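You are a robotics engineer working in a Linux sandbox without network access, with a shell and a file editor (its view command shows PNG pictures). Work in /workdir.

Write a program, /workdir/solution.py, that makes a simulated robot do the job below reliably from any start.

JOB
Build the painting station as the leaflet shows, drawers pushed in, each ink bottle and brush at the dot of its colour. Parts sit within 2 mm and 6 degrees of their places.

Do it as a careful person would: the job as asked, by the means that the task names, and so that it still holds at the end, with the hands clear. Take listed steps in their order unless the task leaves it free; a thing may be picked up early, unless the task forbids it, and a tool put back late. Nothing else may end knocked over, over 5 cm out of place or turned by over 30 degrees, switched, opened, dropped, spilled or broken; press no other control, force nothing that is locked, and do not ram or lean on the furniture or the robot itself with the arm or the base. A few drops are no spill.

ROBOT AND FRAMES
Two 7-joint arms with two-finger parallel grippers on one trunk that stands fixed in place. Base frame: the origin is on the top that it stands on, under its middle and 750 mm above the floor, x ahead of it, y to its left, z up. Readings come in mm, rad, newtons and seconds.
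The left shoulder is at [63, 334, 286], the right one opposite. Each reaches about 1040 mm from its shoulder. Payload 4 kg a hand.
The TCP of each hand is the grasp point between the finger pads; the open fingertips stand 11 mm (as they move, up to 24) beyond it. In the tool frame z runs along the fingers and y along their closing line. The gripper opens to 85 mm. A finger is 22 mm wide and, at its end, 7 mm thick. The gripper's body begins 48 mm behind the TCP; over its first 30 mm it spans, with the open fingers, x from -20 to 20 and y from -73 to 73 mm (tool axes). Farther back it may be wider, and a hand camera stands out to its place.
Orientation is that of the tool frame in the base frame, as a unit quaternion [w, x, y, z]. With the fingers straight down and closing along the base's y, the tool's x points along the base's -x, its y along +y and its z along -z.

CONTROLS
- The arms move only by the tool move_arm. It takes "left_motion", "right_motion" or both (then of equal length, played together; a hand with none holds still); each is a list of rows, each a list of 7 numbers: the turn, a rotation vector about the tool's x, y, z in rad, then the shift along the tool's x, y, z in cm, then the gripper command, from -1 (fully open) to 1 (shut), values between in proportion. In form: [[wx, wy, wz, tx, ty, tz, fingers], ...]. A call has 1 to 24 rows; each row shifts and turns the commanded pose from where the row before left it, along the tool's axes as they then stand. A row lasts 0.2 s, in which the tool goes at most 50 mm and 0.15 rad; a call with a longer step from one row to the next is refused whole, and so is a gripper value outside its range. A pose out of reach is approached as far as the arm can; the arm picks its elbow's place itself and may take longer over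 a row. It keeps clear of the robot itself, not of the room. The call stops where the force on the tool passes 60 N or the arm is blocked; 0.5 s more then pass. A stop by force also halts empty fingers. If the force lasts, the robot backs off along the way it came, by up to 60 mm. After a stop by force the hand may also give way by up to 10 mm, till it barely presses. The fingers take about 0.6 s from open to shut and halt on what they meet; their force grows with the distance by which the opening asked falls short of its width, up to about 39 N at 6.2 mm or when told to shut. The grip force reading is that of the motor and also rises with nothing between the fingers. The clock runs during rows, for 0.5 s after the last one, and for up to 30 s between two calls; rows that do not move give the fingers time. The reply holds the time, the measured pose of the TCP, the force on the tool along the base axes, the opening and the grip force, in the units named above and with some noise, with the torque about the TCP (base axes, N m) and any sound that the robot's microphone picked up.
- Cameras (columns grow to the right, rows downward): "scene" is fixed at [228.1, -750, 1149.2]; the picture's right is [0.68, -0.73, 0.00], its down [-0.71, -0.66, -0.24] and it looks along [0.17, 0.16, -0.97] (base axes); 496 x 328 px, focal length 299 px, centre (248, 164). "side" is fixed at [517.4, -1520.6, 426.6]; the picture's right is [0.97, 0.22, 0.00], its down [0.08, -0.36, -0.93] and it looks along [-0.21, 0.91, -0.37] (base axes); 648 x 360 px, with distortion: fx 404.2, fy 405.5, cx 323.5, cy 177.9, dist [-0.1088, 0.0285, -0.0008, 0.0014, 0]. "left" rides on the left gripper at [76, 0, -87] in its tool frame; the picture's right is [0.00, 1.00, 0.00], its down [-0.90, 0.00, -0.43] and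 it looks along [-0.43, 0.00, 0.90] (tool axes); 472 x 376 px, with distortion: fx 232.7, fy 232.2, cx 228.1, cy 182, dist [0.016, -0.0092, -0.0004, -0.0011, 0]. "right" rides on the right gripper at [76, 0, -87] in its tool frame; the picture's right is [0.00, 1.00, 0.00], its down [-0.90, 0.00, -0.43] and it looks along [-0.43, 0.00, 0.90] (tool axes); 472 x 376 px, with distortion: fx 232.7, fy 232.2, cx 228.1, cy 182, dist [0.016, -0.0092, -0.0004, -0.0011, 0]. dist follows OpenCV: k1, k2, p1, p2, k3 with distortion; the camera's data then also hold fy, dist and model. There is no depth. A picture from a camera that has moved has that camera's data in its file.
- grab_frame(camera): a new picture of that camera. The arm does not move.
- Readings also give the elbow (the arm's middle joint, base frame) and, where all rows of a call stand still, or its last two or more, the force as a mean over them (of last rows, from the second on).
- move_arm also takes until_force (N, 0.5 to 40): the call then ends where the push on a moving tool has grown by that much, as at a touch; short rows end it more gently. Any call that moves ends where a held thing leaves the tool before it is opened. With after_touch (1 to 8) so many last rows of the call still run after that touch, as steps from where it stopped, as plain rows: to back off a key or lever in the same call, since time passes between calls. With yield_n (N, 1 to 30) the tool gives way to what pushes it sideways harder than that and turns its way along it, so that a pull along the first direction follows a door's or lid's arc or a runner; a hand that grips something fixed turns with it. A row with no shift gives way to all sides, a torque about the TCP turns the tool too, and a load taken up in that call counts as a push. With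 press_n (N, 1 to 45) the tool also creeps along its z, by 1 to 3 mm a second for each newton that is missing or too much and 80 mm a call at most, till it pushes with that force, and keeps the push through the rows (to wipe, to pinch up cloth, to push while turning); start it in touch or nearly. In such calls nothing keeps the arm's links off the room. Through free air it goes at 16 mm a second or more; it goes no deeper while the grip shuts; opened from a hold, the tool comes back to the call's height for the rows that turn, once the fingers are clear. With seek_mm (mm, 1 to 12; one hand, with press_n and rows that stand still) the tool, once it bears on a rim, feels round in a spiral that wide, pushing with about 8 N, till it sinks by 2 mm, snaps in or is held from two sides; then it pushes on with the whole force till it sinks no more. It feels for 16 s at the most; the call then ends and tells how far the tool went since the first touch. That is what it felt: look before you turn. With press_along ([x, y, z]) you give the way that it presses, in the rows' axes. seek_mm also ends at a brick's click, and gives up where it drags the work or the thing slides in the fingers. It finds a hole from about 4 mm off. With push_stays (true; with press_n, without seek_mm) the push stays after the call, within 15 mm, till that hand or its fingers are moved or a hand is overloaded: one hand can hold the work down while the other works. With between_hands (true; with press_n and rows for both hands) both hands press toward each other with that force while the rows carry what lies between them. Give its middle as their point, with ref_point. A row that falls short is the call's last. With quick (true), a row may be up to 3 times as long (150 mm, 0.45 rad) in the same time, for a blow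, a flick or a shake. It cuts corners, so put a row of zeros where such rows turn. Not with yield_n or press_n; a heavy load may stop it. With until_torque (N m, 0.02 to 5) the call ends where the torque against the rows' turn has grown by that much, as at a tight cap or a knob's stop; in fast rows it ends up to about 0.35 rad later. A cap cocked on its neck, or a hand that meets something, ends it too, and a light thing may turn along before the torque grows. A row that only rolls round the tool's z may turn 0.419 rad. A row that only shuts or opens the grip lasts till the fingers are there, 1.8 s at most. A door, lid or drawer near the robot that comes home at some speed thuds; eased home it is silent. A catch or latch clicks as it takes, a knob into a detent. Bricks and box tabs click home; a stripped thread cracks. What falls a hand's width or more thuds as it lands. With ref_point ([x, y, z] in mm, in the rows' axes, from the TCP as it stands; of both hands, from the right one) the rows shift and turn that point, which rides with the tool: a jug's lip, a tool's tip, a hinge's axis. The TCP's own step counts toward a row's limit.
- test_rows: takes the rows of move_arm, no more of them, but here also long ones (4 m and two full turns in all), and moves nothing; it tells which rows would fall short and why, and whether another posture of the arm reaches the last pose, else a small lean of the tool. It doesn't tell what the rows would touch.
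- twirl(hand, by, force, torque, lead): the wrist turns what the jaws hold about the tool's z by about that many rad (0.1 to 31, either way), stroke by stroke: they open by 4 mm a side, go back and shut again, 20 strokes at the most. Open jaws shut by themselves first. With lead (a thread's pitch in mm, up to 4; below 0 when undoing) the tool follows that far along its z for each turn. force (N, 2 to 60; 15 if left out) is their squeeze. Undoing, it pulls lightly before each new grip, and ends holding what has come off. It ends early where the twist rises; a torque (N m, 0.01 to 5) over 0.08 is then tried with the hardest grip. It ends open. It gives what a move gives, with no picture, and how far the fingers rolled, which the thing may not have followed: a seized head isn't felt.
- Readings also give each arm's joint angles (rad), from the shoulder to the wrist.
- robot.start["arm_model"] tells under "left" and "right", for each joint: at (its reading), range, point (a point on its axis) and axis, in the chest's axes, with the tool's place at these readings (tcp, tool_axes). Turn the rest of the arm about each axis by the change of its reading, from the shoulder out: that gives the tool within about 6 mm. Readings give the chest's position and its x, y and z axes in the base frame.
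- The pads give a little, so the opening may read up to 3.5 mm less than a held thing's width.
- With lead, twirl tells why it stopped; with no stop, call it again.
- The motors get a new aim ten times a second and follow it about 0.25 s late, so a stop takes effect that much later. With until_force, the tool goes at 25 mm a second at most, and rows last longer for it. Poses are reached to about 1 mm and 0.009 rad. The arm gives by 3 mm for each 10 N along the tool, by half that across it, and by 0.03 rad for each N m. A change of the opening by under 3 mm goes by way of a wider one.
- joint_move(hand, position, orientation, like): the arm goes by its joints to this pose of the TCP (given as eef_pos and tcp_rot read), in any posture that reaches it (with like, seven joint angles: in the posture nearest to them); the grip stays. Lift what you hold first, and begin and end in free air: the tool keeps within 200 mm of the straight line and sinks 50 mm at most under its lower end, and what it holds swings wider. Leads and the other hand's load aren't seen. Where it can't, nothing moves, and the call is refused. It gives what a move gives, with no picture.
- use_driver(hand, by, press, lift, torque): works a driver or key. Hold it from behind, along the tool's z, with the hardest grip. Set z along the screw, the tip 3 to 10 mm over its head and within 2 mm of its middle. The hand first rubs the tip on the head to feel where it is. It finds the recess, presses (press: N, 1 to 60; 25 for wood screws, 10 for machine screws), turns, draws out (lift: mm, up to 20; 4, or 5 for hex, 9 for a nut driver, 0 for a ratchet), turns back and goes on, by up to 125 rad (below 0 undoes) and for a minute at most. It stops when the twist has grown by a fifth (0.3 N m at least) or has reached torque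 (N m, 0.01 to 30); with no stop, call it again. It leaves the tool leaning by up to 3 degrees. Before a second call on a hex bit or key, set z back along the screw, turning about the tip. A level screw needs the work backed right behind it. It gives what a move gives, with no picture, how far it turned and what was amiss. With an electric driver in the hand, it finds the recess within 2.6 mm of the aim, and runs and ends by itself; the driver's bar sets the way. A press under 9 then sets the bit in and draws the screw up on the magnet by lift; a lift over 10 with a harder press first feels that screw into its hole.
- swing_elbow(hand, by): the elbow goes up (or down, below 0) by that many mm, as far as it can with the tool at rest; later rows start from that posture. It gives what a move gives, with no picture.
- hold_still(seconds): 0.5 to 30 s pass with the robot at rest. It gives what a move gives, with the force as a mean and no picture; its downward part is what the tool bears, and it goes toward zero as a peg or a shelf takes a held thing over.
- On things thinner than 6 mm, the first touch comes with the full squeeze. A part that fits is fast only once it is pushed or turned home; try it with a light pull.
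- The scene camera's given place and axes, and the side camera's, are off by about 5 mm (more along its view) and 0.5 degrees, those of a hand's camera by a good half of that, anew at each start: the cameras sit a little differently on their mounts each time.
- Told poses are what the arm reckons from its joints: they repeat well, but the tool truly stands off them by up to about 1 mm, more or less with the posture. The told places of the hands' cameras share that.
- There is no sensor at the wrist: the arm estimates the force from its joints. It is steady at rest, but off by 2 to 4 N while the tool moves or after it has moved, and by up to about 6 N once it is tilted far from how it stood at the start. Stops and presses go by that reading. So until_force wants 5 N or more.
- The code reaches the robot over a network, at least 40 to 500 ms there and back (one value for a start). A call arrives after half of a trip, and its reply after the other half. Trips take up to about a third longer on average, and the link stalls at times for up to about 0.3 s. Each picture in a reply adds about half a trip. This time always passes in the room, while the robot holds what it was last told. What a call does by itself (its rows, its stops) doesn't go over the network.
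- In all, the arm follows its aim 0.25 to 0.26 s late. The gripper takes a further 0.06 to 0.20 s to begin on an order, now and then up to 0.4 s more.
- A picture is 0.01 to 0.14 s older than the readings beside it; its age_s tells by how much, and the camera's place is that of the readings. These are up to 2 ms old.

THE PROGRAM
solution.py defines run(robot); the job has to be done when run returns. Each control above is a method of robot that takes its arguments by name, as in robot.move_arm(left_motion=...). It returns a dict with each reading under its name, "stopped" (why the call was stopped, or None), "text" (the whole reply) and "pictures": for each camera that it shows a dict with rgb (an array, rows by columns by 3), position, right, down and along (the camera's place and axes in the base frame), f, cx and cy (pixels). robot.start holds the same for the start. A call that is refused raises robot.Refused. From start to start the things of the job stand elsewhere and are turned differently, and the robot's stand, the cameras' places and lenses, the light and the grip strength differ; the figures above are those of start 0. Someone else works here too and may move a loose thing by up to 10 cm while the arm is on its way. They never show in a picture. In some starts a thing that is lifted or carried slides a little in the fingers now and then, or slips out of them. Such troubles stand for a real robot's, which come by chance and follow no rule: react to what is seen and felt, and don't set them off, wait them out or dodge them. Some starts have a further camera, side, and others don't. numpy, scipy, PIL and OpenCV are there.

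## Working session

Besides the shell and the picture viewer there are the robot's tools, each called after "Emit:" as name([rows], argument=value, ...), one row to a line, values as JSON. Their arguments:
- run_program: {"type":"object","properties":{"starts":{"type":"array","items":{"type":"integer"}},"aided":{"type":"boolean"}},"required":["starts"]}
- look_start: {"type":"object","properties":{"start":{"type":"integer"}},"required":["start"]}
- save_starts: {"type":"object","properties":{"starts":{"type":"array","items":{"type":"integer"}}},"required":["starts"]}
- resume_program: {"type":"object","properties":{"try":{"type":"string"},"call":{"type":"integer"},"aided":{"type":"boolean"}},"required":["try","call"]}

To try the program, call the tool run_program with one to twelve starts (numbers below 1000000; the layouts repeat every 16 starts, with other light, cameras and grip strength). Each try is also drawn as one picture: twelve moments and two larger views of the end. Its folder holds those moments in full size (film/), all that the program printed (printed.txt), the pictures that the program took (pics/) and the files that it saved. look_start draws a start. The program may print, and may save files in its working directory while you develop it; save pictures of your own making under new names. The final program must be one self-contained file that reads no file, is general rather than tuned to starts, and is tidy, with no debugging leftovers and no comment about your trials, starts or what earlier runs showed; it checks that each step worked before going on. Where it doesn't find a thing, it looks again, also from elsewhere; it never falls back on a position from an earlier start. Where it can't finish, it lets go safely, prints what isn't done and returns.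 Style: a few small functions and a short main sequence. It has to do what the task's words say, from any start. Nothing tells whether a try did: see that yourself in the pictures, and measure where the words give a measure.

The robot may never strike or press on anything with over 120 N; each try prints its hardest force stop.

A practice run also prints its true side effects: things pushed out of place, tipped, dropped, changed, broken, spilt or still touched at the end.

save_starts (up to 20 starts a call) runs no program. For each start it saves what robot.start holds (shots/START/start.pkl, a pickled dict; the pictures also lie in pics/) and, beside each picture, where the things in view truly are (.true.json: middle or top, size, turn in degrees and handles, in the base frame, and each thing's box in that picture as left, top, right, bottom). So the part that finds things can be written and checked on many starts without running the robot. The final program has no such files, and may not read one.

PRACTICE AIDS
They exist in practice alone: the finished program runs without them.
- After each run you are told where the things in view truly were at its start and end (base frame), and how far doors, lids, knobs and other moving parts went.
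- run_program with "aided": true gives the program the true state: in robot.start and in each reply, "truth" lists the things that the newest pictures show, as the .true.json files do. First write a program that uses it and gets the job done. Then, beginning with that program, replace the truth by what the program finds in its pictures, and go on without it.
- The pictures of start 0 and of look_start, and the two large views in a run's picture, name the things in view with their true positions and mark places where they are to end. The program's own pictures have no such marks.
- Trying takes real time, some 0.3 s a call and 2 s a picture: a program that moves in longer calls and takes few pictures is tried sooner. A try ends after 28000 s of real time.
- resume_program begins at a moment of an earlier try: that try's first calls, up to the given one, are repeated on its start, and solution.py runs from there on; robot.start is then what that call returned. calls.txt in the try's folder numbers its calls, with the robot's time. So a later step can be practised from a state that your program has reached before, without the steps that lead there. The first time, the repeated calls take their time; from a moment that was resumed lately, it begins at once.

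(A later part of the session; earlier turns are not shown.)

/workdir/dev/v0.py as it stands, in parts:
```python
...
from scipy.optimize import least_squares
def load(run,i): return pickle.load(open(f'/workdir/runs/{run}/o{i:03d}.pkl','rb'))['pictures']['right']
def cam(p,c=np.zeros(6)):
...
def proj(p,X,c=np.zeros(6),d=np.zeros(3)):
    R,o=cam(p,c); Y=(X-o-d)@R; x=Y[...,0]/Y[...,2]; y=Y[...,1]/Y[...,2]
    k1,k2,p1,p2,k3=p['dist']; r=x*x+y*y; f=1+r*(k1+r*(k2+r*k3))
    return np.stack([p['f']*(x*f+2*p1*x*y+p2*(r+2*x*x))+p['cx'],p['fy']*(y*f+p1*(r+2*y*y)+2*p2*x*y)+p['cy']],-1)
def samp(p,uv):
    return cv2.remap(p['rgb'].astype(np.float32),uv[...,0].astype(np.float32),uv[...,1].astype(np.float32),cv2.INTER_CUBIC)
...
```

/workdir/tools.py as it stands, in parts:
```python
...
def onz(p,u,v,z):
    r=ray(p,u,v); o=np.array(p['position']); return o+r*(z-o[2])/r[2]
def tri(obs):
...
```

View /workdir/v/a.png

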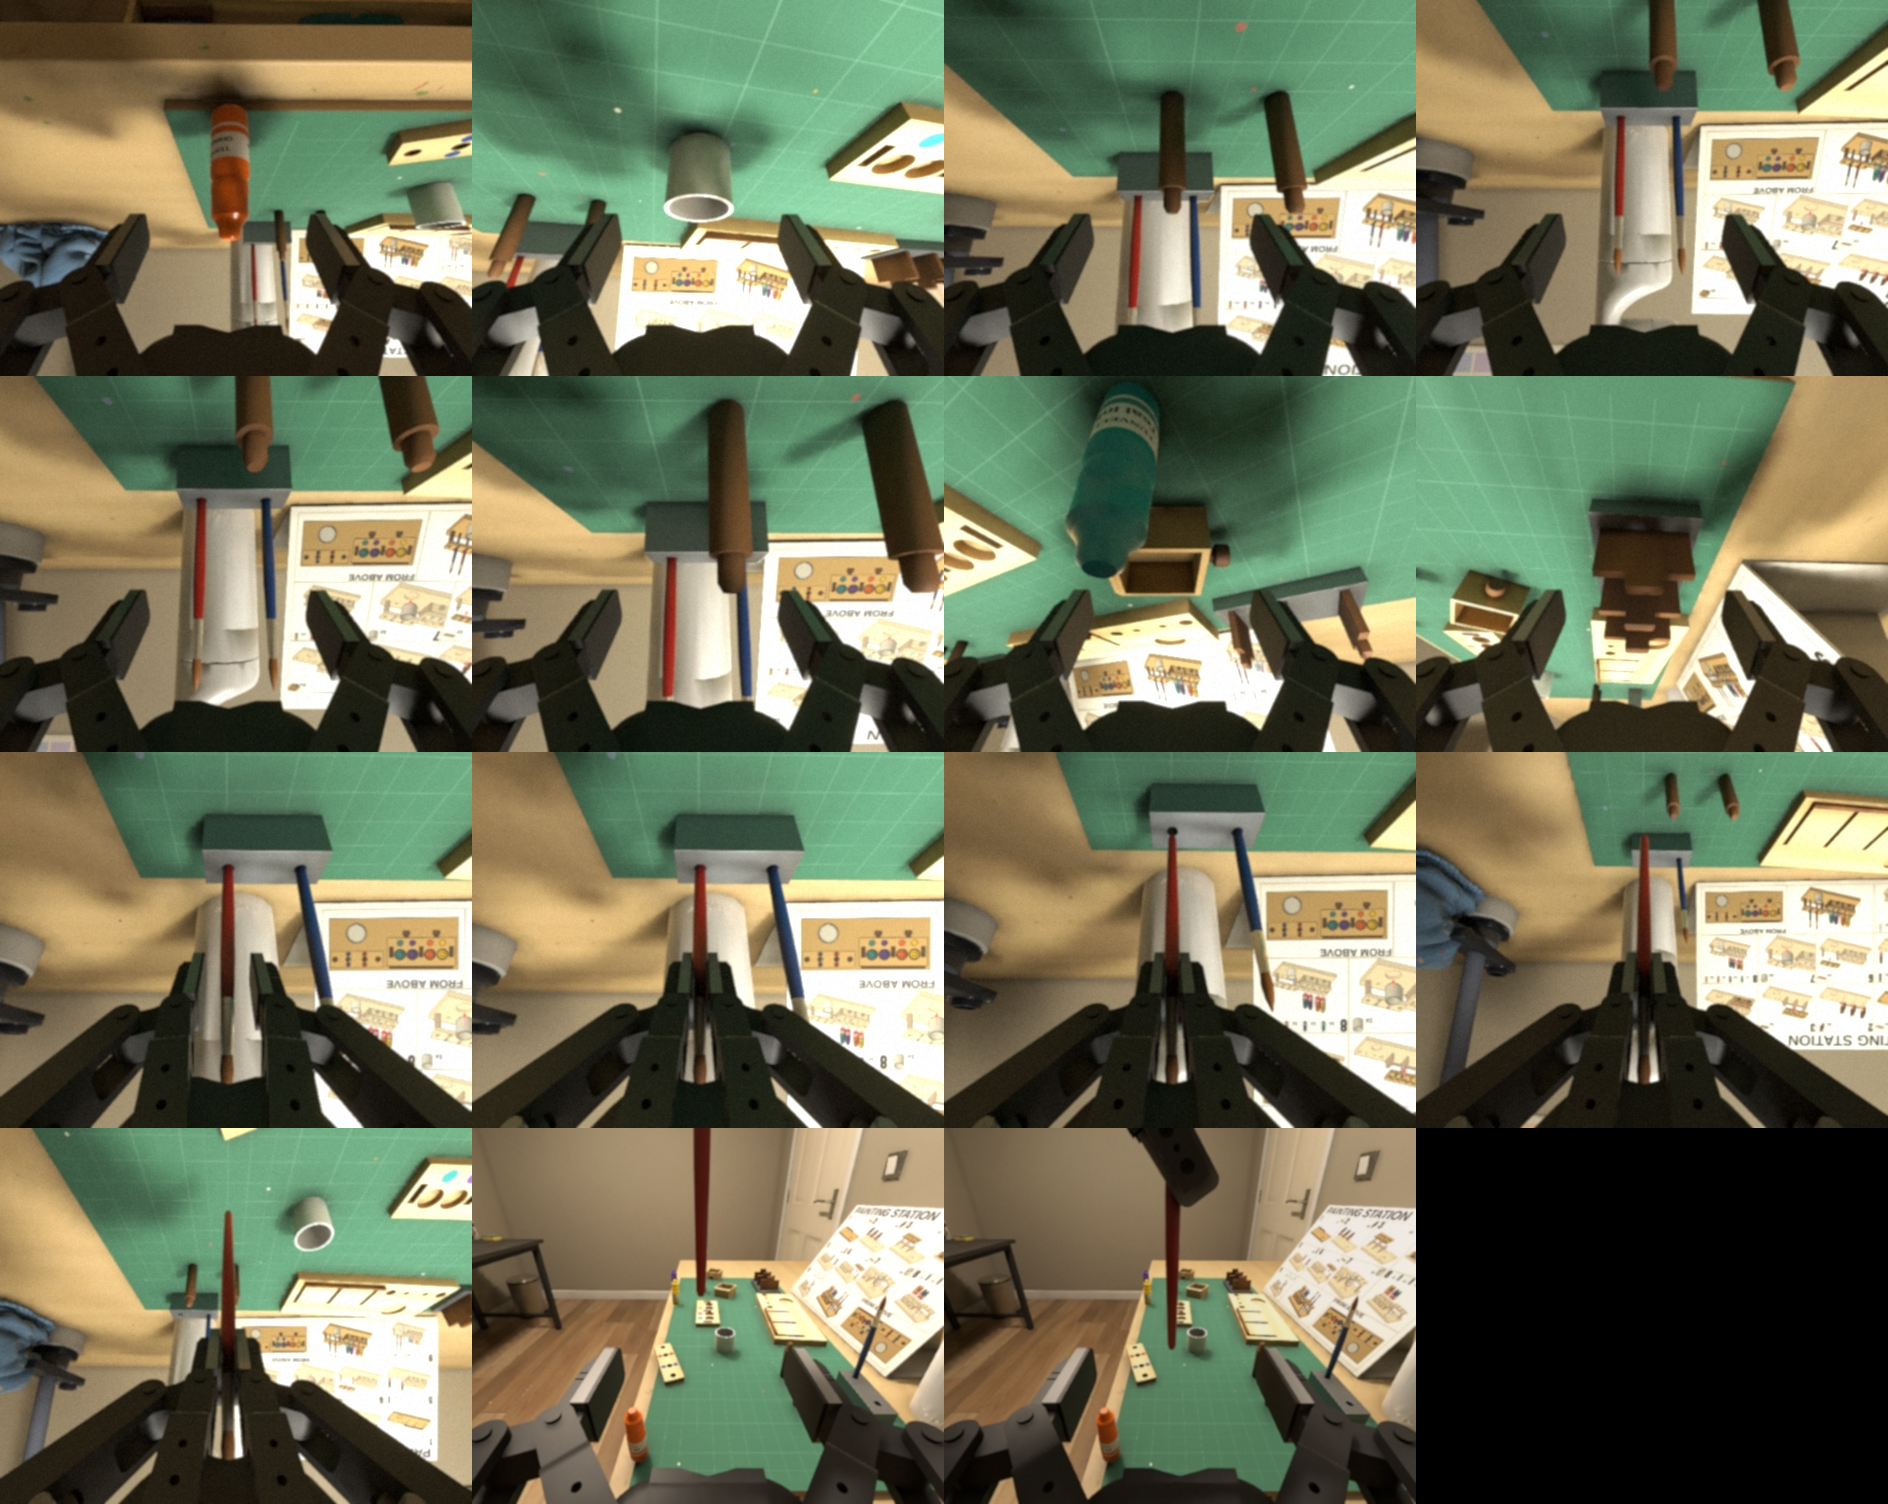

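```bash
cd /workdir/dev && cat > m3.py <<'E'
from v0 import *
import sys; sys.path.append('..')
from tools import mont
def side(i,o,w,z0,z1,s=7,cam_='right',e=None):
    p=pickle.load(open(f'/workdir/runs/013_start7/o{i:03d}.pkl','rb'))['pictures'][cam_]
    o=np.array([*o,0.]); d=o-p['position']; 
    if e is None: e=np.array([-d[1],d[0],0]); e/=np.linalg.norm(e)
    u,v=np.meshgrid(np.arange(-w*s,w*s+1)/s,np.arange(z1*s,z0*s-1,-1)/s)
    im=samp(p,proj(p,o+u[...,None]*e+v[...,None]*[0,0,1])).clip(0,255)
    im=np.ascontiguousarray((255*(im/255)**.7).astype(np.uint8)[...,::-1])
    for u in range(-w,w+1,5): cv2.line(im,((u+w)*s,0),((u+w)*s,10),(255,255,255)); cv2.putText(im,str(u),((u+w)*s-8,20),0,.35,(255,255,255))
    for v in range(z0,z1+1,5): cv2.line(im,(0,(z1-v)*s),(14,(z1-v)*s),(255,255,255)); cv2.putText(im,str(v),(16,(z1-v)*s+3),0,.35,(255,255,255))
    return im
a=[side(1,(482,-278),25,0,95,9),side(8,(270,-350),20,0,95,9),side(3,(363,-488),25,0,95,9),side(12,(195,-883),35,0,95,9,e=np.array([1.,0,0]))]
cv2.imwrite('/workdir/v/a.png',np.hstack(a))
a=[side(7,(185,-321),15,30,190,6),side(7,(185,-366),15,30,190,6),side(18,(412,-239.3),15,190,350,6,'left'),side(19,(412,-239.3),15,150,310,6,'left'),side(17,(420,-400.4),15,70,230,6)]
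cv2.imwrite('/workdir/v/b.png',np.hstack(a))
E
python m3.py
```

```text
(no output)
```

View /workdir/v/a.png

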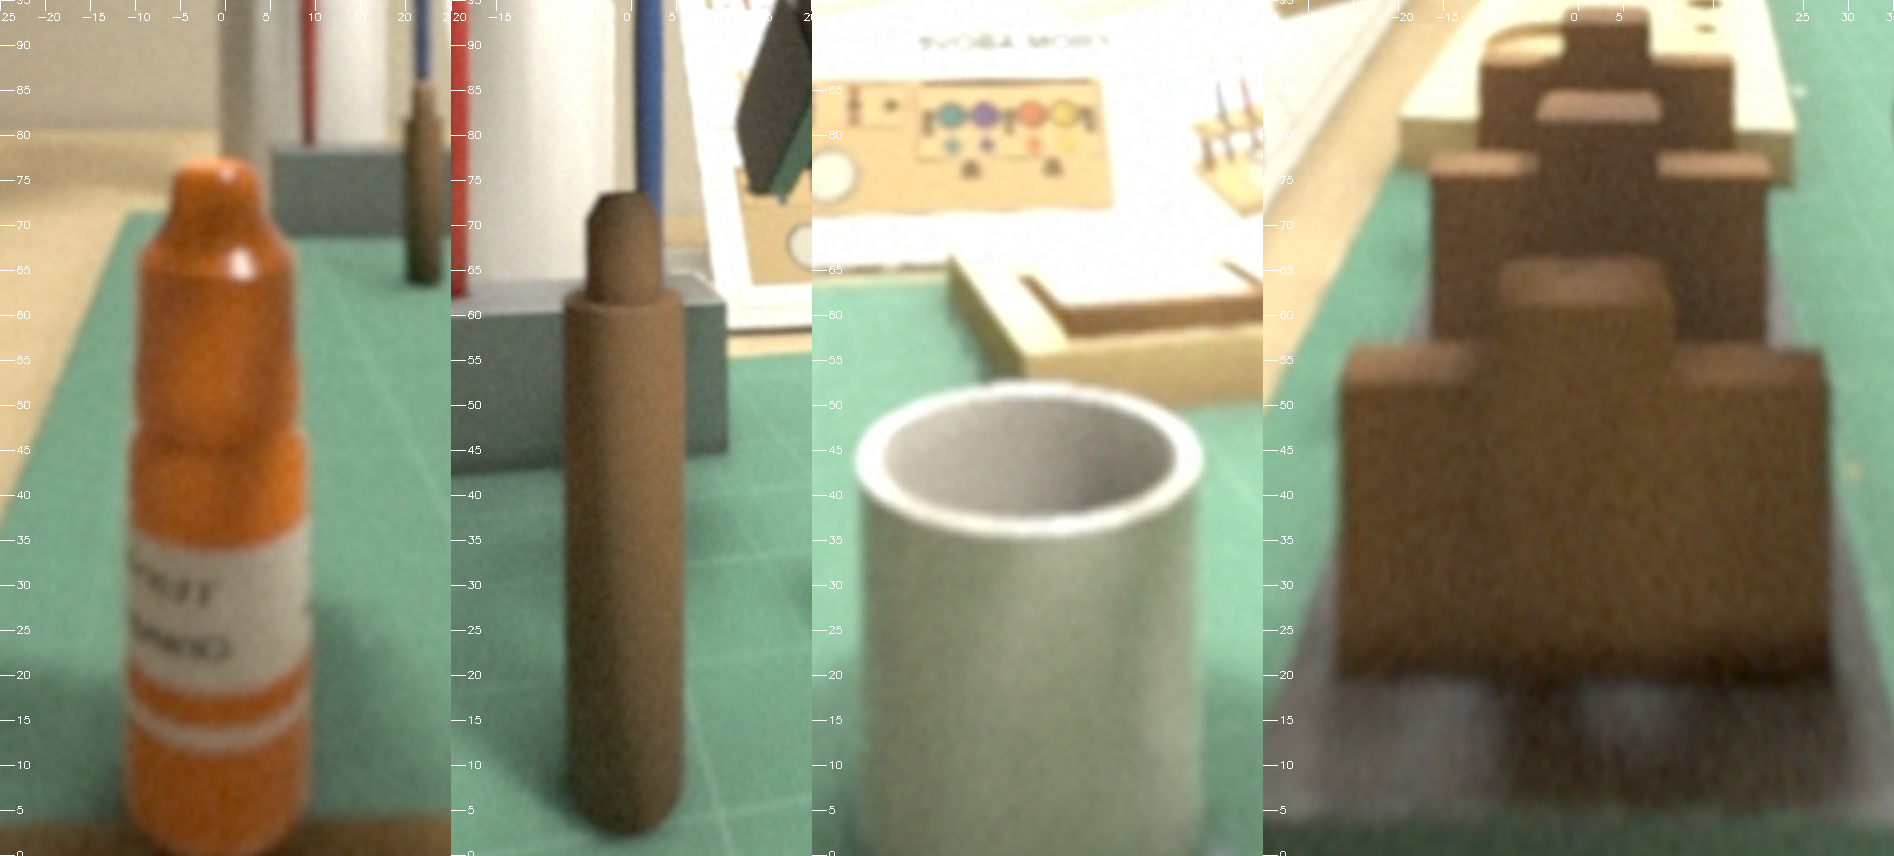

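View /workdir/v/b.png

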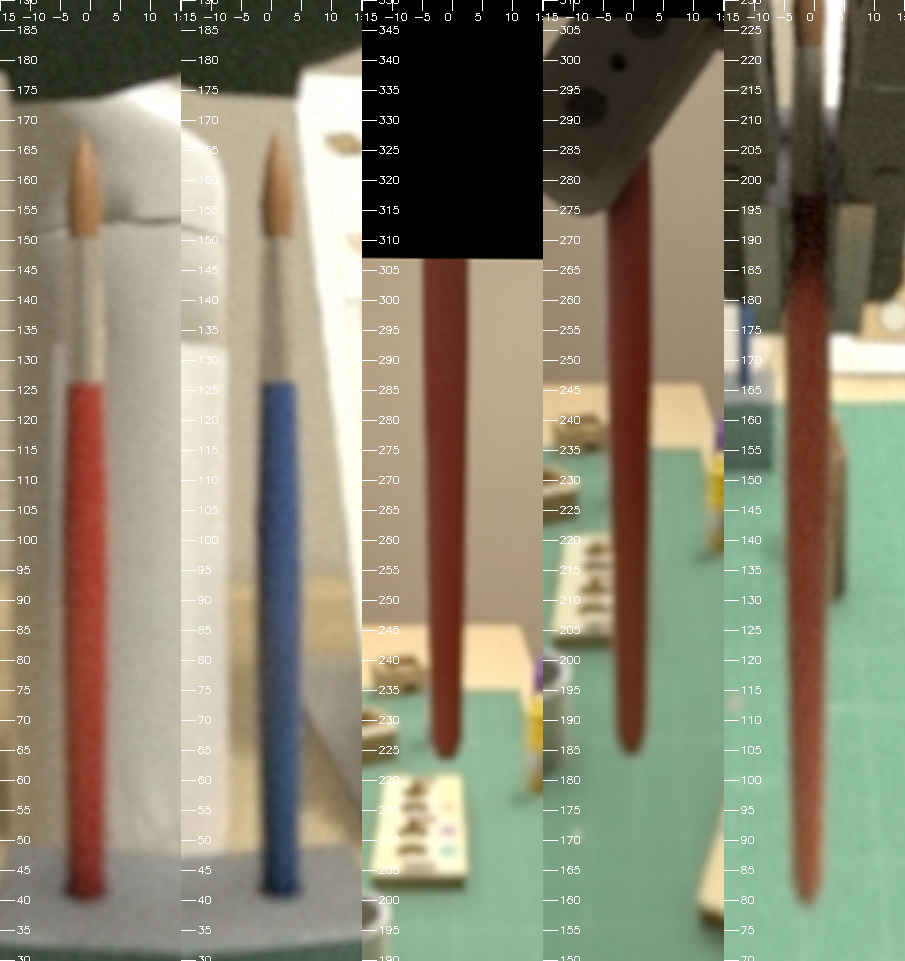

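```bash
cd /workdir
cd dev && cat > m4.py <<'E'
from v0 import *
def side(i,axis,s=4):
    O=pickle.load(open(f'/workdir/runs/009_start1/o{i:03d}.pkl','rb')); p=O['pictures']['left']; l=O['last']
    q=l['right_tcp_rot']; R=Rotation.from_quat([*q[1:],q[0]]).as_matrix(); o=np.array(l['right_eef_pos'])
    w=110;z0=-170;z1=30
    u,v=np.meshgrid(np.arange(-w*s,w*s+1)/s,np.arange(z0*s,z1*s+1)/s)
    im=samp(p,proj(p,o+u[...,None]*R[:,axis]+v[...,None]*R[:,2])).clip(0,255)
    im=np.ascontiguousarray((255*(im/255)**.5).astype(np.uint8)[...,::-1])
    for u in range(-w,w+1,10): cv2.line(im,((u+w)*s,(z1-z0)*s-10),((u+w)*s,(z1-z0)*s),(255,255,255)); cv2.putText(im,str(u),((u+w)*s-8,(z1-z0)*s-14),0,.35,(255,255,255))
    for v in range(z0,z1+1,10): cv2.line(im,(0,(v-z0)*s),(14,(v-z0)*s),(255,255,255)); cv2.putText(im,str(v),(16,(v-z0)*s+3),0,.35,(255,255,255))
    return im
cv2.imwrite('/workdir/v/a.png',cv2.resize(np.vstack([np.hstack([side(0,1),side(2,1)]),np.hstack([side(4,0),side(6,0)])]),None,fx=.9,fy=.9))
E
python m4.py
```

```text
(no output)
```

View /workdir/v/a.png

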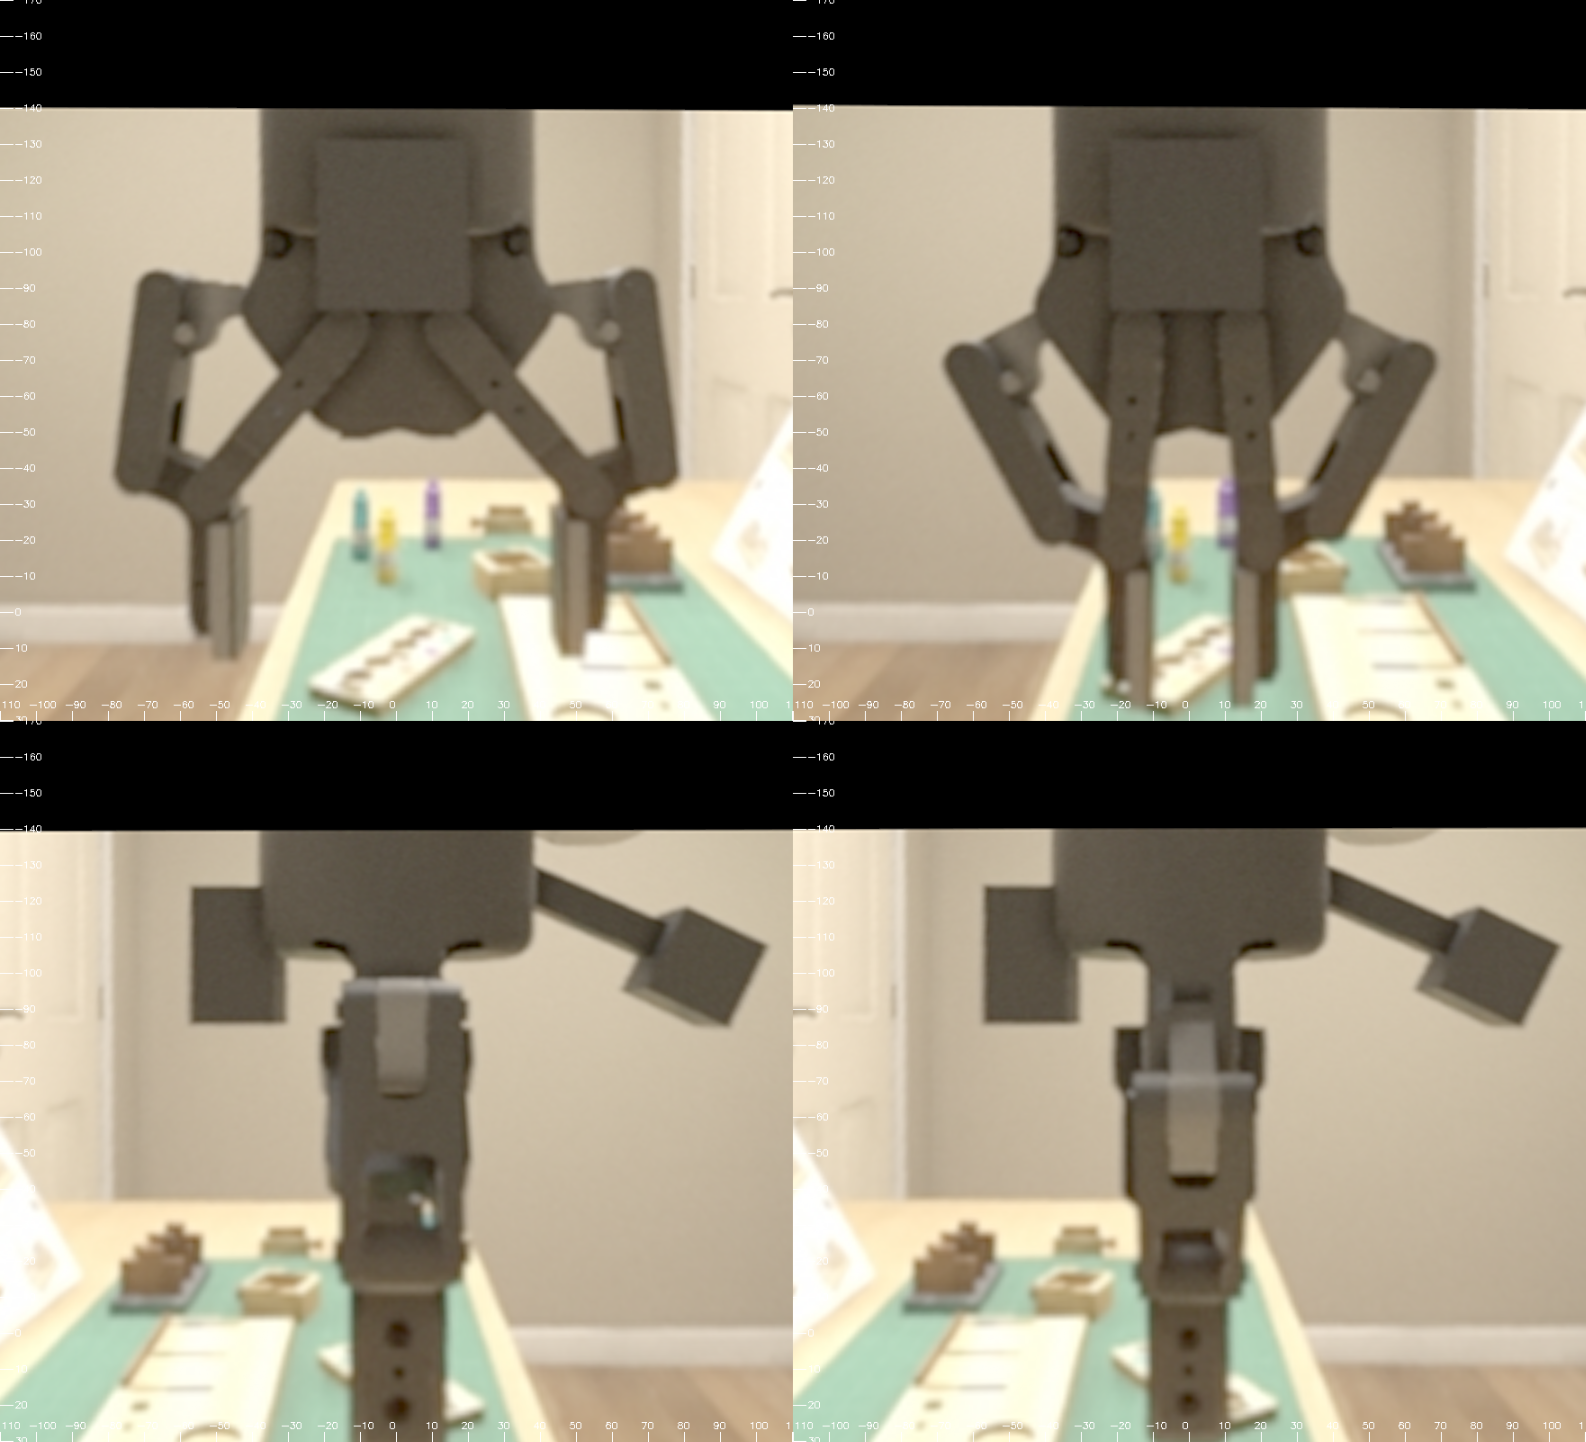

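```bash
mkdir -p /workdir/src && cd /workdir/src && cat > a_geometry.py <<'E'
"""Builds the painting station with the right arm and its hand camera.

Lengths are in mm and angles in degrees; a pose is a 4 x 4 matrix in the robot's base frame.
The station's own axes run along it (x), to its back (y) and up (z).
"""
import functools
import itertools

import cv2
import numpy as np
from numpy.linalg import inv, norm
from scipy.optimize import least_squares
from scipy.spatial import ConvexHull
from scipy.spatial.transform import Rotation

UP = np.array([0., 0., 1.])


class Trouble(Exception):
    """A step did not work."""


# ---------------------------------------------------------------- geometry

def pose(place=(0, 0, 0), turn=(0, 0, 0)):
    """The pose with this place and rotation vector."""
    result = np.eye(4)
    result[:3, :3] = cv2.Rodrigues(np.radians(np.array(turn, float)))[0]
    result[:3, 3] = place
    return result


def spin(angle):
    return pose(turn=(0, 0, angle))


def raised(frame, by):
    return pose(UP * by) @ frame


def carry(frame, points):
    return np.asarray(points) @ frame[:3, :3].T + frame[:3, 3]


def turn_of(frame):
    return Rotation.from_matrix(frame[:3, :3]).as_rotvec(degrees=True)


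def unit(vectors):
    return vectors / np.maximum(norm(vectors, axis=-1, keepdims=True), 1e-9)


def angle(a, b):
    return np.degrees(np.arccos(np.clip(np.dot(a, b), -1, 1)))


def tip_over(a, b):
    """The shortest rotation that takes the direction a to b."""
    return pose(turn=unit(np.cross(a, b)) * angle(a, b))


def box(xs, ys, zs):
    return np.array(list(itertools.product(xs, ys, zs)), float)


def slabs(*levels):
    """Corners of a solid from its (length, width, height) cross-sections."""
    return np.vstack([box((-x / 2, x / 2), (-y / 2, y / 2), [z]) for x, y, z in levels])


def ring(x, y, z, diameter):
    around = np.radians(np.arange(0, 360, 15))
    return np.c_[np.cos(around), np.sin(around), 0 * around] * diameter * .502 + (x, y, z)


def lathe(*levels):
    """Corners of a round solid from its (diameter, height) cross-sections."""
    return np.vstack([ring(0, 0, z, diameter) for diameter, z in levels])


def frame(x, y, z, length, width):
    return slabs((length, width, z))[[0, 1, 3, 2]] + (x, y, 0)


def line(a, b, spacing):
    count = max(1, round(norm(np.subtract(b, a)) / spacing))
    return np.linspace(a, b, 2 * count + 1)[1::2]


class Shape:
    """Convex solids, with outlines marked on their top or bottom faces and spots of known colour."""

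    def __init__(self, solids, marks=(), under=(), colours=(), spacing=2.5):
        self.solids = solids
        self.corners = np.vstack(solids)
        self.middle = (self.corners.min(0) + self.corners.max(0)) / 2
        self.radius = norm(self.corners - self.middle, axis=1).max()
        self.colours = [(colour, np.array(spot, float)) for colour, spots in colours for spot in spots]
        hulls = [ConvexHull(solid) for solid in solids]
        self.planes = [np.unique(hull.equations.round(4), axis=0) for hull in hulls]
        edges = [edge for hull in hulls for edge in self.edges_of(hull)]
        for outlines, face in ((marks, UP), (under, -UP)):
            edges += [(a, b, face, face) for loop in outlines for a, b in zip(loop, np.roll(loop, 1, 0))]
        rows = np.array([(point, unit(b - a), left, right)
                         for a, b, left, right in edges for point in line(a, b, spacing)])
        joined = sum((rows[:, 0] @ p[:, :3].T + p[:, 3]).max(1) < .05 for p in self.planes) > 1
        self.points, self.tangents, self.left, self.right = rows[~joined].transpose(1, 0, 2)
        bend = (self.left * self.right).sum(1)
        self.crisp = (bend < .35) | (bend > .99999)

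    @staticmethod
    def edges_of(hull):
        normals = hull.equations[:, :3]
        for face, k in itertools.product(range(len(normals)), range(3)):
            other = hull.neighbors[face, k]
            if other > face and normals[face] @ normals[other] < .9999:
                yield (*hull.points[np.delete(hull.simplices[face], k)], normals[face], normals[other])

    def hides(self, at, eye, points):
        """Which points this shape covers when it stands at the pose `at` and is seen from `eye`."""
        back = inv(at)
        start, rays = carry(back, eye), carry(back, points) - carry(back, eye)
        covered = np.zeros(len(points), bool)
        near = norm(np.cross(unit(rays), self.middle - start), axis=1) < self.radius
        for planes in self.planes if near.any() else ():
            slope = rays[near] @ planes[:, :3].T
            cut = -(planes[:, :3] @ start + planes[:, 3] + .1) / np.where(slope == 0, 1e-9, slope)
            enter, leave = np.where(slope < 0, cut, 0).max(1), np.where(slope < 0, 1, cut).min(1)
            covered[near] |= enter < np.minimum(leave, 1)
        return covered

    def outline(self, at, eye):
        """Indices of the edge points that show from `eye`, and which of them lie on the silhouette."""
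        sight = carry(inv(at), eye) - self.points
        left, right = (self.left * sight).sum(1) > 0, (self.right * sight).sum(1) > 0
        shown = np.flatnonzero((left != right) | (left & self.crisp))
        shown = shown[~self.hides(at, eye, carry(at, self.points[shown]))]
        return shown, (left != right)[shown]


E
cat > b_parts.py <<'E'
# ---------------------------------------------------------------- the parts and the hand

INKS = {'yellow': -41, 'orange': -17, 'purple': 17, 'teal': 41}
BRUSHES = {'red': -16, 'blue': 16}
SLOTS = (-112, -54, 4)
POSTS = (30, 114)


def axis(low, high, spacing=8):
    return line((0, 0, low), (0, 0, high), spacing)


def bottle_shape(ink):
    return Shape([lathe((18, 0), (20.4, 2), (20.4, 41.5), (17.6, 44.5)),
                  lathe((17.6, 44.5), (18, 48), (17.2, 60.5), (10, 66)), lathe((9.8, 66), (8.6, 71))],
                 colours=[(ink, axis(38, 66, 6))])


def brush_shape(colour):
    return Shape([lathe((3.4, 0), (4.8, 3), (6.4, 35), (7.5, 75), (7.4, 95), (6, 117)),
                  lathe((5.8, 117), (4.8, 141)), lathe((5.2, 141), (5.8, 146), (2, 159))],
                 colours=[(colour, axis(36, 114))])


def holder_shape(length, width, height):
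    return Shape([slabs((length, width, 0), (length, width, height))], spacing=4,
                 colours=[('grey', box(np.linspace(-.3, .3, 4) * length, (-.3 * width, .3 * width), [height]))])


BASE = Shape([slabs((252, 104, 0), (252, 104, 16)), box((-115.5, 7.5), (45, 49), (16, 24))],
             [frame(x, 16, 16, 6.7, 56.7) for x in SLOTS] + [ring(x, 30, 16, 14.7) for x in POSTS]
             + [ring(72 + x, 30, 16, 8.5) for x in BRUSHES.values()] + [ring(72, -22, 16, 39.4)],
             colours=[('wood', box((-100, -50, 0, 35, 110), (-40, -20), [16]))], spacing=4)
UPRIGHT = Shape([slabs((4, 54, 0), (6, 56, 1.5), (6, 56, 44)), slabs((6, 20, 44), (6, 20, 51.5), (3.5, 17.5, 54))],
                colours=[('walnut', box([0], (-20, -7, 7, 20), (16, 28, 40)))])
DECK = Shape([slabs((132, 56, 0), (132, 56, 12))],
             [frame(x, 0, 12, 6.8, 20.6) for x in (-58, 0, 58)]
             + [loop for x in INKS.values() for loop in (ring(x, 5, 12, 21.5), ring(x, -18, 12, 12))],
             [frame(x, 0, 0, 6.8, 20.6) for x in (-58, 0, 58)],
             [(ink, [(x, -18, 12)]) for ink, x in INKS.items()] + [('wood', box((-56, 56), (-19, 21), [12]))], 3)
DRAWER = Shape([np.vstack([box((-25.5, 25.5), (-28, 25), (0, 30)), box((-22.5, 22.5), [28], (0, 30))]),
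                carry(pose((0, -28, 15), (90, 0, 0)), lathe((12, 7), (12, 15)))], [frame(0, -1.5, 30, 44, 45)],
               colours=[('wood', box((-18, 18), (-20, 20), [26])), ('walnut', line((0, -37, 15), (0, -41, 15), 2))])
POST = Shape([lathe((12, 0), (14, 1.5), (14, 56)), lathe((8.8, 56), (8.8, 65), (6, 68))],
             colours=[('walnut', axis(4, 66))])
RAIL = Shape([slabs((104, 32, 0), (104, 32, 10))],
             [ring(x, 0, 10, 9.6) for x in (-42, -16, 16, 42)] + list(ring(x, y, 10, 8) for x in (-16, 16) for y in (-10.5, 10.5)),
             [ring(x, 0, 0, 9.6) for x in (-42, -16, 16, 42)],
             [(colour, box([x], (-10.5, 10.5), [10])) for colour, x in BRUSHES.items()]
             + [('wood', box((-30, 30), (-8, 8), [10]))])
POT = Shape([lathe((36, 0), (38, 1.5), (38, 40))], [ring(0, 0, 40, 33)],
            colours=[('grey', box((-9, 9), (-9, 9), (12, 32)))])
RACK = holder_shape(120, 68, 14)
BLOCK = holder_shape(70, 26, 34)


def fingertip(opening):
    """How far the fingertips stand beyond the TCP."""
    return np.sqrt(57 ** 2 - (opening / 2 - 5.5) ** 2) - 32.4


def fingers(opening):
    """The solids of the two fingers, their links and the palm, in the tool frame."""
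    y, z = opening / 2, fingertip(opening)
    pad = np.vstack([box((-11, 11), (y, y + 7.5), [z]), box((-11, 11), (y, y + 12.5), (z - 6, z - 37))])
    link = np.vstack([box((-14, 14), (y + 1, y + 14), [z - 37]), box((-14, 14), [y + 32], [z - 44]),
                      box((-19, 19), (5, 68), [-80])])
    return [pad, link, pad * (1, -1, 1), link * (1, -1, 1), slabs((30, 44, -48), (30, 84, -85))]


HAND_BODY = [slabs((40, 140, -80), (76, 80, -102), (92, 92, -160), (92, 92, -340)),
             box((-57, -32), (-19, 19), (-84, -122)), box((62, 102), (-17, 17), (-84, -117))]


E
cat > c_vision.py <<'E'
# ---------------------------------------------------------------- measuring in pictures

def camera_pose(picture):
    axes = np.array([picture['right'], picture['down'], picture['along']], float).T
    return pose(picture['position'], Rotation.from_matrix(axes).as_rotvec(degrees=True))


class Camera:
    """Where the hand camera sits on the tool: as the robot tells it, and as measured."""

    def __init__(self, tool, picture):
        self.told = inv(tool) @ camera_pose(picture)
        self.mount = self.told


class View:
    """One picture of the hand camera, in linear light."""

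    def __init__(self, camera, picture, opening):
        self.camera, self.picture = camera, picture
        self.tool = camera_pose(picture) @ inv(camera.told)
        self.image = (np.asarray(picture['rgb'], np.float32) / 255) ** 2.2
        self.free = np.zeros(self.image.shape[:2], np.float32)
        self.free[4:-4, 4:-4] = 1
        for solid in fingers(opening):
            corners = Shape([solid], spacing=6).points
            pixels = self.project(carry(self.tool, corners))
            cv2.fillConvexPoly(self.free, cv2.convexHull(pixels[pixels[:, 0] > -900].round().astype(np.int32)), 0)
        self.free = cv2.erode(self.free, np.ones((3, 3)))

    @property
    def eye(self):
        return self.tool @ self.camera.mount

    def project(self, points):
        """Pixels of these points; those far outside the field of view get -999."""
        lens = self.picture
        k1, k2, p1, p2, k3 = lens.get('dist', [0] * 5)
        local = carry(inv(self.eye), points)
        x, y = (local[..., k] / np.maximum(local[..., 2], 1) for k in (0, 1))
        r = x * x + y * y
        bulge = 1 + r * (k1 + r * (k2 + r * k3))
        u = lens['f'] * (x * bulge + 2 * p1 * x * y + p2 * (r + 2 * x * x)) + lens['cx']
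        v = lens.get('fy', lens['f']) * (y * bulge + 2 * p2 * x * y + p1 * (r + 2 * y * y)) + lens['cy']
        return np.where((r < 3.5)[..., None], np.stack([u, v], -1), -999)


def sample(image, pixels):
    grid = np.asarray(pixels, np.float32)
    if grid.size == 0:
        return np.zeros(grid.shape[:-1] + image.shape[2:], np.float32)
    values = cv2.remap(image, grid.reshape(len(grid), -1, 2), None, cv2.INTER_LINEAR)
    return values.reshape(grid.shape[:-1] + image.shape[2:])


class Edges:
    """The edge points of a shape that a view shows, each paired with an edge in the picture."""

    def __init__(self, view, shape, at, others, reach):
        shown, rim = shape.outline(at, view.eye[:3, 3])
        points = carry(at, shape.points[shown])
        keep = sample(view.free, view.project(points)) > .99
        for other, there in others:
            keep[keep] = ~other.hides(there, view.eye[:3, 3], points[keep])
        shown, rim, points = shown[keep], rim[keep], points[keep]
        pixels = view.project(points)
        along = view.project(points + shape.tangents[shown] @ at[:3, :3].T) - pixels
        outward = view.project(points + (shape.left + shape.right)[shown] @ at[:3, :3].T) - pixels
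        self.view, self.points = view, shape.points[shown]
        self.normals = unit(along)[:, ::-1] * (1, -1)
        self.outward = np.sign((outward * self.normals).sum(1)) * rim
        offsets, self.weights = self.search(pixels, unit(along), reach)
        self.found = pixels + self.normals * offsets[:, None]

    def search(self, pixels, along, reach):
        """For each pixel the offset to a near and clear change of colour across the edge, and its weight."""
        steps = np.arange(-reach - 1, reach + 1.1, .5)
        grid = pixels[:, None] + self.normals[:, None] * steps[:, None]
        profile = sum(sample(self.view.image, grid + along[:, None] * side) for side in (-1, 0, 1)) / 3
        change = profile[:, 2:] - profile[:, :-2]
        slope = norm(change / (profile.mean(1, keepdims=True) + .01), axis=2)
        contrast = norm(change / (profile[:, 1:-1] + .012), axis=2)[:, 1:-1]
        before, here, after = slope[:, :-2], slope[:, 1:-1], slope[:, 2:]
        offsets = steps[2:-2] + .25 * (before - after) / np.minimum(before - 2 * here + after, -1e-9)
        weights = np.clip((contrast - .08) / .2, 0, 1) * (here >= before) * (here > after)
        best = (weights * np.minimum(contrast, .8) * np.exp(-2 * (steps[2:-2] / reach) ** 2)).argmax(1)
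        rows = np.arange(len(best))
        return np.clip(offsets[rows, best], -reach, reach), weights[rows, best]

    def misses(self, at):
        return ((self.view.project(carry(at, self.points)) - self.found) * self.normals).sum(1)


def agreement(shape, at, views, others=(), slack=.8):
    """The share of the shape's visible edges that the pictures confirm."""
    edges = [Edges(view, shape, at, others, 2) for view in views]
    hits = np.concatenate([np.sqrt(e.weights) * np.exp(-.5 * (e.misses(at) / slack) ** 2) for e in edges])
    return hits.sum() / (len(hits) + 6)


def fit(shape, start, views, spread, others=(), reach=6, pivot=None, guess=None):
    """Moves a shape onto its edges in the views.

    `spread` says how far it may well be off `start`: along and about the axes of `pivot`.
    """
    pivot = pose(carry(start, shape.middle)) if pivot is None else pivot
    spread = np.array([*spread, .25])

    def moved(x):
        return pivot @ pose(x[:3], x[3:6]) @ inv(pivot) @ start

    x = np.zeros(7) if guess is None else np.array([*guess, 0.])
    for size in np.maximum(reach * np.array([1, .7, .5, .3, .2]), 2).round():
        edges = [Edges(view, shape, moved(x), others, size) for view in views]
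        weights = np.concatenate([e.weights for e in edges])

        def misses(x):
            return np.concatenate([e.misses(moved(x)) + e.outward * x[6] for e in edges])

        miss = misses(x)
        slopes = np.stack([(misses(x + step) - miss) / .01 for step in np.eye(7) * .01], 1)
        step = np.zeros(7)
        for scale in np.array([.6, .4, .25, .25]) * size:
            trust = slopes.T * weights / (1 + ((miss + slopes @ step) / scale) ** 2) / (.3 * size) ** 2
            step = -np.linalg.solve(trust @ slopes + np.diag(spread ** -2.), trust @ miss + x / spread ** 2)
        x = x + step
    return moved(x)


def calibrate(camera, views, base):
    """Measures the camera's mount from views of the base that differ by a roll of the wrist."""
    spread = np.array([3, 3, 3, .4, .4, .4, 20, 20, .05, .3, .3, 5])

    def placed(x):
        camera.mount = camera.told @ pose(x[:3], x[3:6])
        return pose(x[6:9]) @ base @ pose(turn=x[9:])

    def misses(x, edges):
        at = placed(x)
        return np.concatenate([e.misses(at) * e.weights for e in edges] + [.5 * x / spread])

    x = np.zeros(12)
    for reach in (14, 9, 5, 3, 2, 2):
        edges = [Edges(view, BASE, placed(x), (), reach) for view in views]
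        x = least_squares(misses, x, args=(edges,), loss='cauchy', f_scale=reach / 4).x
    return placed(x)


E
cat > ../dev/h.py <<'E'
import sys, glob, pickle, types, time, os
import numpy as np, cv2
sys.path.insert(0,'/workdir')
from tools import mont
np.set_printoptions(precision=2,suppress=True,linewidth=170)
def build():
    src=''.join(open(f).read() for f in sorted(glob.glob('/workdir/src/?_*.py')))
    open('/workdir/dev/sol.py','w').write(src)
build()
sys.path.insert(0,'/workdir/dev')
from sol import *
import sol
RUNS=sorted(glob.glob('/workdir/runs/012_start*'))+['/workdir/runs/010_start98','/workdir/runs/010_start100','/workdir/runs/011_start96']
def tool_of(o):
    q=o['right_tcp_rot']; return pose(o['right_eef_pos'],Rotation.from_quat([*q[1:],q[0]]).as_rotvec(degrees=True))
def rd(run,i): return pickle.load(open(f'{run}/o{i:03d}.pkl','rb'))
def loadrun(run,ids):
    os_=[rd(run,i) for i in ids]
    cam=Camera(tool_of(os_[0]['last']),os_[0]['pictures']['right'])
    return cam,[View(cam,o['pictures']['right'],o['last']['right_width']) for o in os_]
def draw(view,items,s=3,box=None,others=()):
    im=np.ascontiguousarray(np.asarray(view.picture['rgb'])[...,::-1]); im=(255*(im/255)**.75).astype(np.uint8)
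    im=cv2.resize(im,None,fx=s,fy=s,interpolation=cv2.INTER_CUBIC)
    m=cv2.resize(view.free,None,fx=s,fy=s,interpolation=cv2.INTER_NEAREST); im[cv2.Canny((m*255).astype(np.uint8),50,100)>0]=(255,128,0)
    for shape,at in items:
        e=Edges(view,shape,at,[o for o in list(items)+list(others) if o[1] is not at],2); px=view.project(carry(at,e.points)); ok=(abs(e.misses(at))<.8)&(e.weights>.1)
        for p,k in zip(px,ok): cv2.circle(im,tuple(int(v) for v in (((p+.5)*s-.5)*16).round()),14 if s>2 else 8,(255,255,255) if k else (0,0,255),-1,16,4)
    if box is not None:
        c=view.project(np.array(box[0],float)); r=box[1]; im=cv2.getRectSubPix(im,(2*r*s,2*r*s),tuple(float(v) for v in (c+.5)*s))
    return im
KIND={'station base':BASE,'station upright':UPRIGHT,'bottle deck':DECK,'little drawer':DRAWER,'rail post':POST,'brush rail':RAIL,'water pot':POT}
for k in INKS: KIND[k+' ink bottle']=bottle_shape(k)
KIND['red mop brush']=brush_shape('red')
def tpose(t):
    s=KIND[t['name']]; return pose(t['centre'])@spin(t['yaw'])@pose(-s.middle)
E
cd ../dev && cat > t1.py <<'E'
from h import *
D={}
for run in RUNS:
    t0=time.time()
    cam,views=loadrun(run,[0,1,2,3,4,5,6,7,9,10,11,12]); T=rd(run,8)['truth']
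    b=[t for t in T if t['name']=='station base'][0]
    base=tpose(b); base=pose((0,0,9-base[2,3]))@base
    base=fit(BASE,base,views[:8],(5,5,.1,.1,.1,3))
    base=calibrate(cam,views[8:],base); d=inv(cam.told)@cam.mount
    print(run[-3:],d[:3,3],turn_of(d),carry(base,BASE.middle)-b['centre'],[round(agreement(BASE,base,[v]),2) for v in views[8:]],round(time.time()-t0,1))
    D[run]=cam.mount
pickle.dump(D,open('mounts.pkl','wb'))
E
python t1.py
```

```text
101 [-15.48   0.63  -0.59] [ -0.06   4.85 -10.42] [ 1.22 -5.28 -1.79] [np.float64(0.95), np.float64(0.93), np.float64(0.93), np.float64(0.91)] 0.5
102 [-0.12 -0.6  -1.28] [-0.12 -0.01 -0.02] [-0.58  0.45 -2.97] [np.float64(0.93), np.float64(0.94), np.float64(0.96), np.float64(0.92)] 0.4
103 [2.51 0.9  0.54] [0.01 0.15 0.27] [0.23 0.47 0.55] [np.float64(0.94), np.float64(0.94), np.float64(0.93), np.float64(0.95)] 0.4
104 [ 1.48  0.96 -6.67] [-0.1   0.19 -0.26] [-0.14 -0.07 -0.96] [np.float64(0.87), np.float64(0.9), np.float64(0.94), np.float64(0.94)] 0.4
105 [-0.72  1.35  1.43] [-0.16  0.08  0.13] [-0.78  0.02  1.79] [np.float64(0.94), np.float64(0.93), np.float64(0.92), np.float64(0.95)] 0.4
106 [ 1.24 -1.71 -1.42] [-0.05  0.    0.04] [ 0.15  0.77 -1.78] [np.float64(0.94), np.float64(0.93), np.float64(0.95), np.float64(0.92)] 0.4
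107 [0.33 1.87 3.42] [0.02 0.23 0.03] [ 0.15 -0.73  2.98] [np.float64(0.93), np.float64(0.93), np.float64(0.94), np.float64(0.93)] 0.4
108 [ 1.73  0.48 -0.52] [-0.06  0.04 -0.05] [-0.36 -0.02 -1.27] [np.float64(0.96), np.float64(0.96), np.float64(0.95), np.float64(0.95)] 0.4
109 [-0.56 -0.14 -0.34] [0.08 0.1  0.06] [ 0.62 -0.48 -1.81] [np.float64(0.92), np.float64(0.94), np.float64(0.95), np.float64(0.93)] 0.4
110 [ 2.15  1.26 -8.33] [-0.17  0.12 -0.42] [ 1.38 -0.02 -0.58] [np.float64(0.91), np.float64(0.84), np.float64(0.85), np.float64(0.93)] 0.4
t97 [ 0.51 -1.02  0.38] [-0.03 -0.04 -0.1 ] [0.11 0.25 1.41] [np.float64(0.94), np.float64(0.93), np.float64(0.93), np.float64(0.91)] 0.4
t99 [-1.08 -0.39 -1.09] [ 0.1   0.26 -0.15] [-0.65  0.02 -2.58] [np.float64(0.91), np.float64(0.89), np.float64(0.94), np.float64(0.91)] 0.4
t98 [ 0.41 -0.66 -1.54] [ 0.02  0.01 -0.06] [-0.01 -0.58 -2.66] [np.float64(0.93), np.float64(0.94), np.float64(0.95), np.float64(0.91)] 0.4
100 [ 1.89 -2.   -4.56] [-0.08  0.13 -0.06] [-0.29 -0.1  -2.65] [np.float64(0.95), np.float64(0.94), np.float64(0.93), np.float64(0.91)] 0.4
t96 [-1.88  0.93  2.01] [-0.22  0.22  0.09] [-0.16  0.55  0.9 ] [np.float64(0.95), np.float64(0.94), np.float64(0.96), np.float64(0.94)] 0.4
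```

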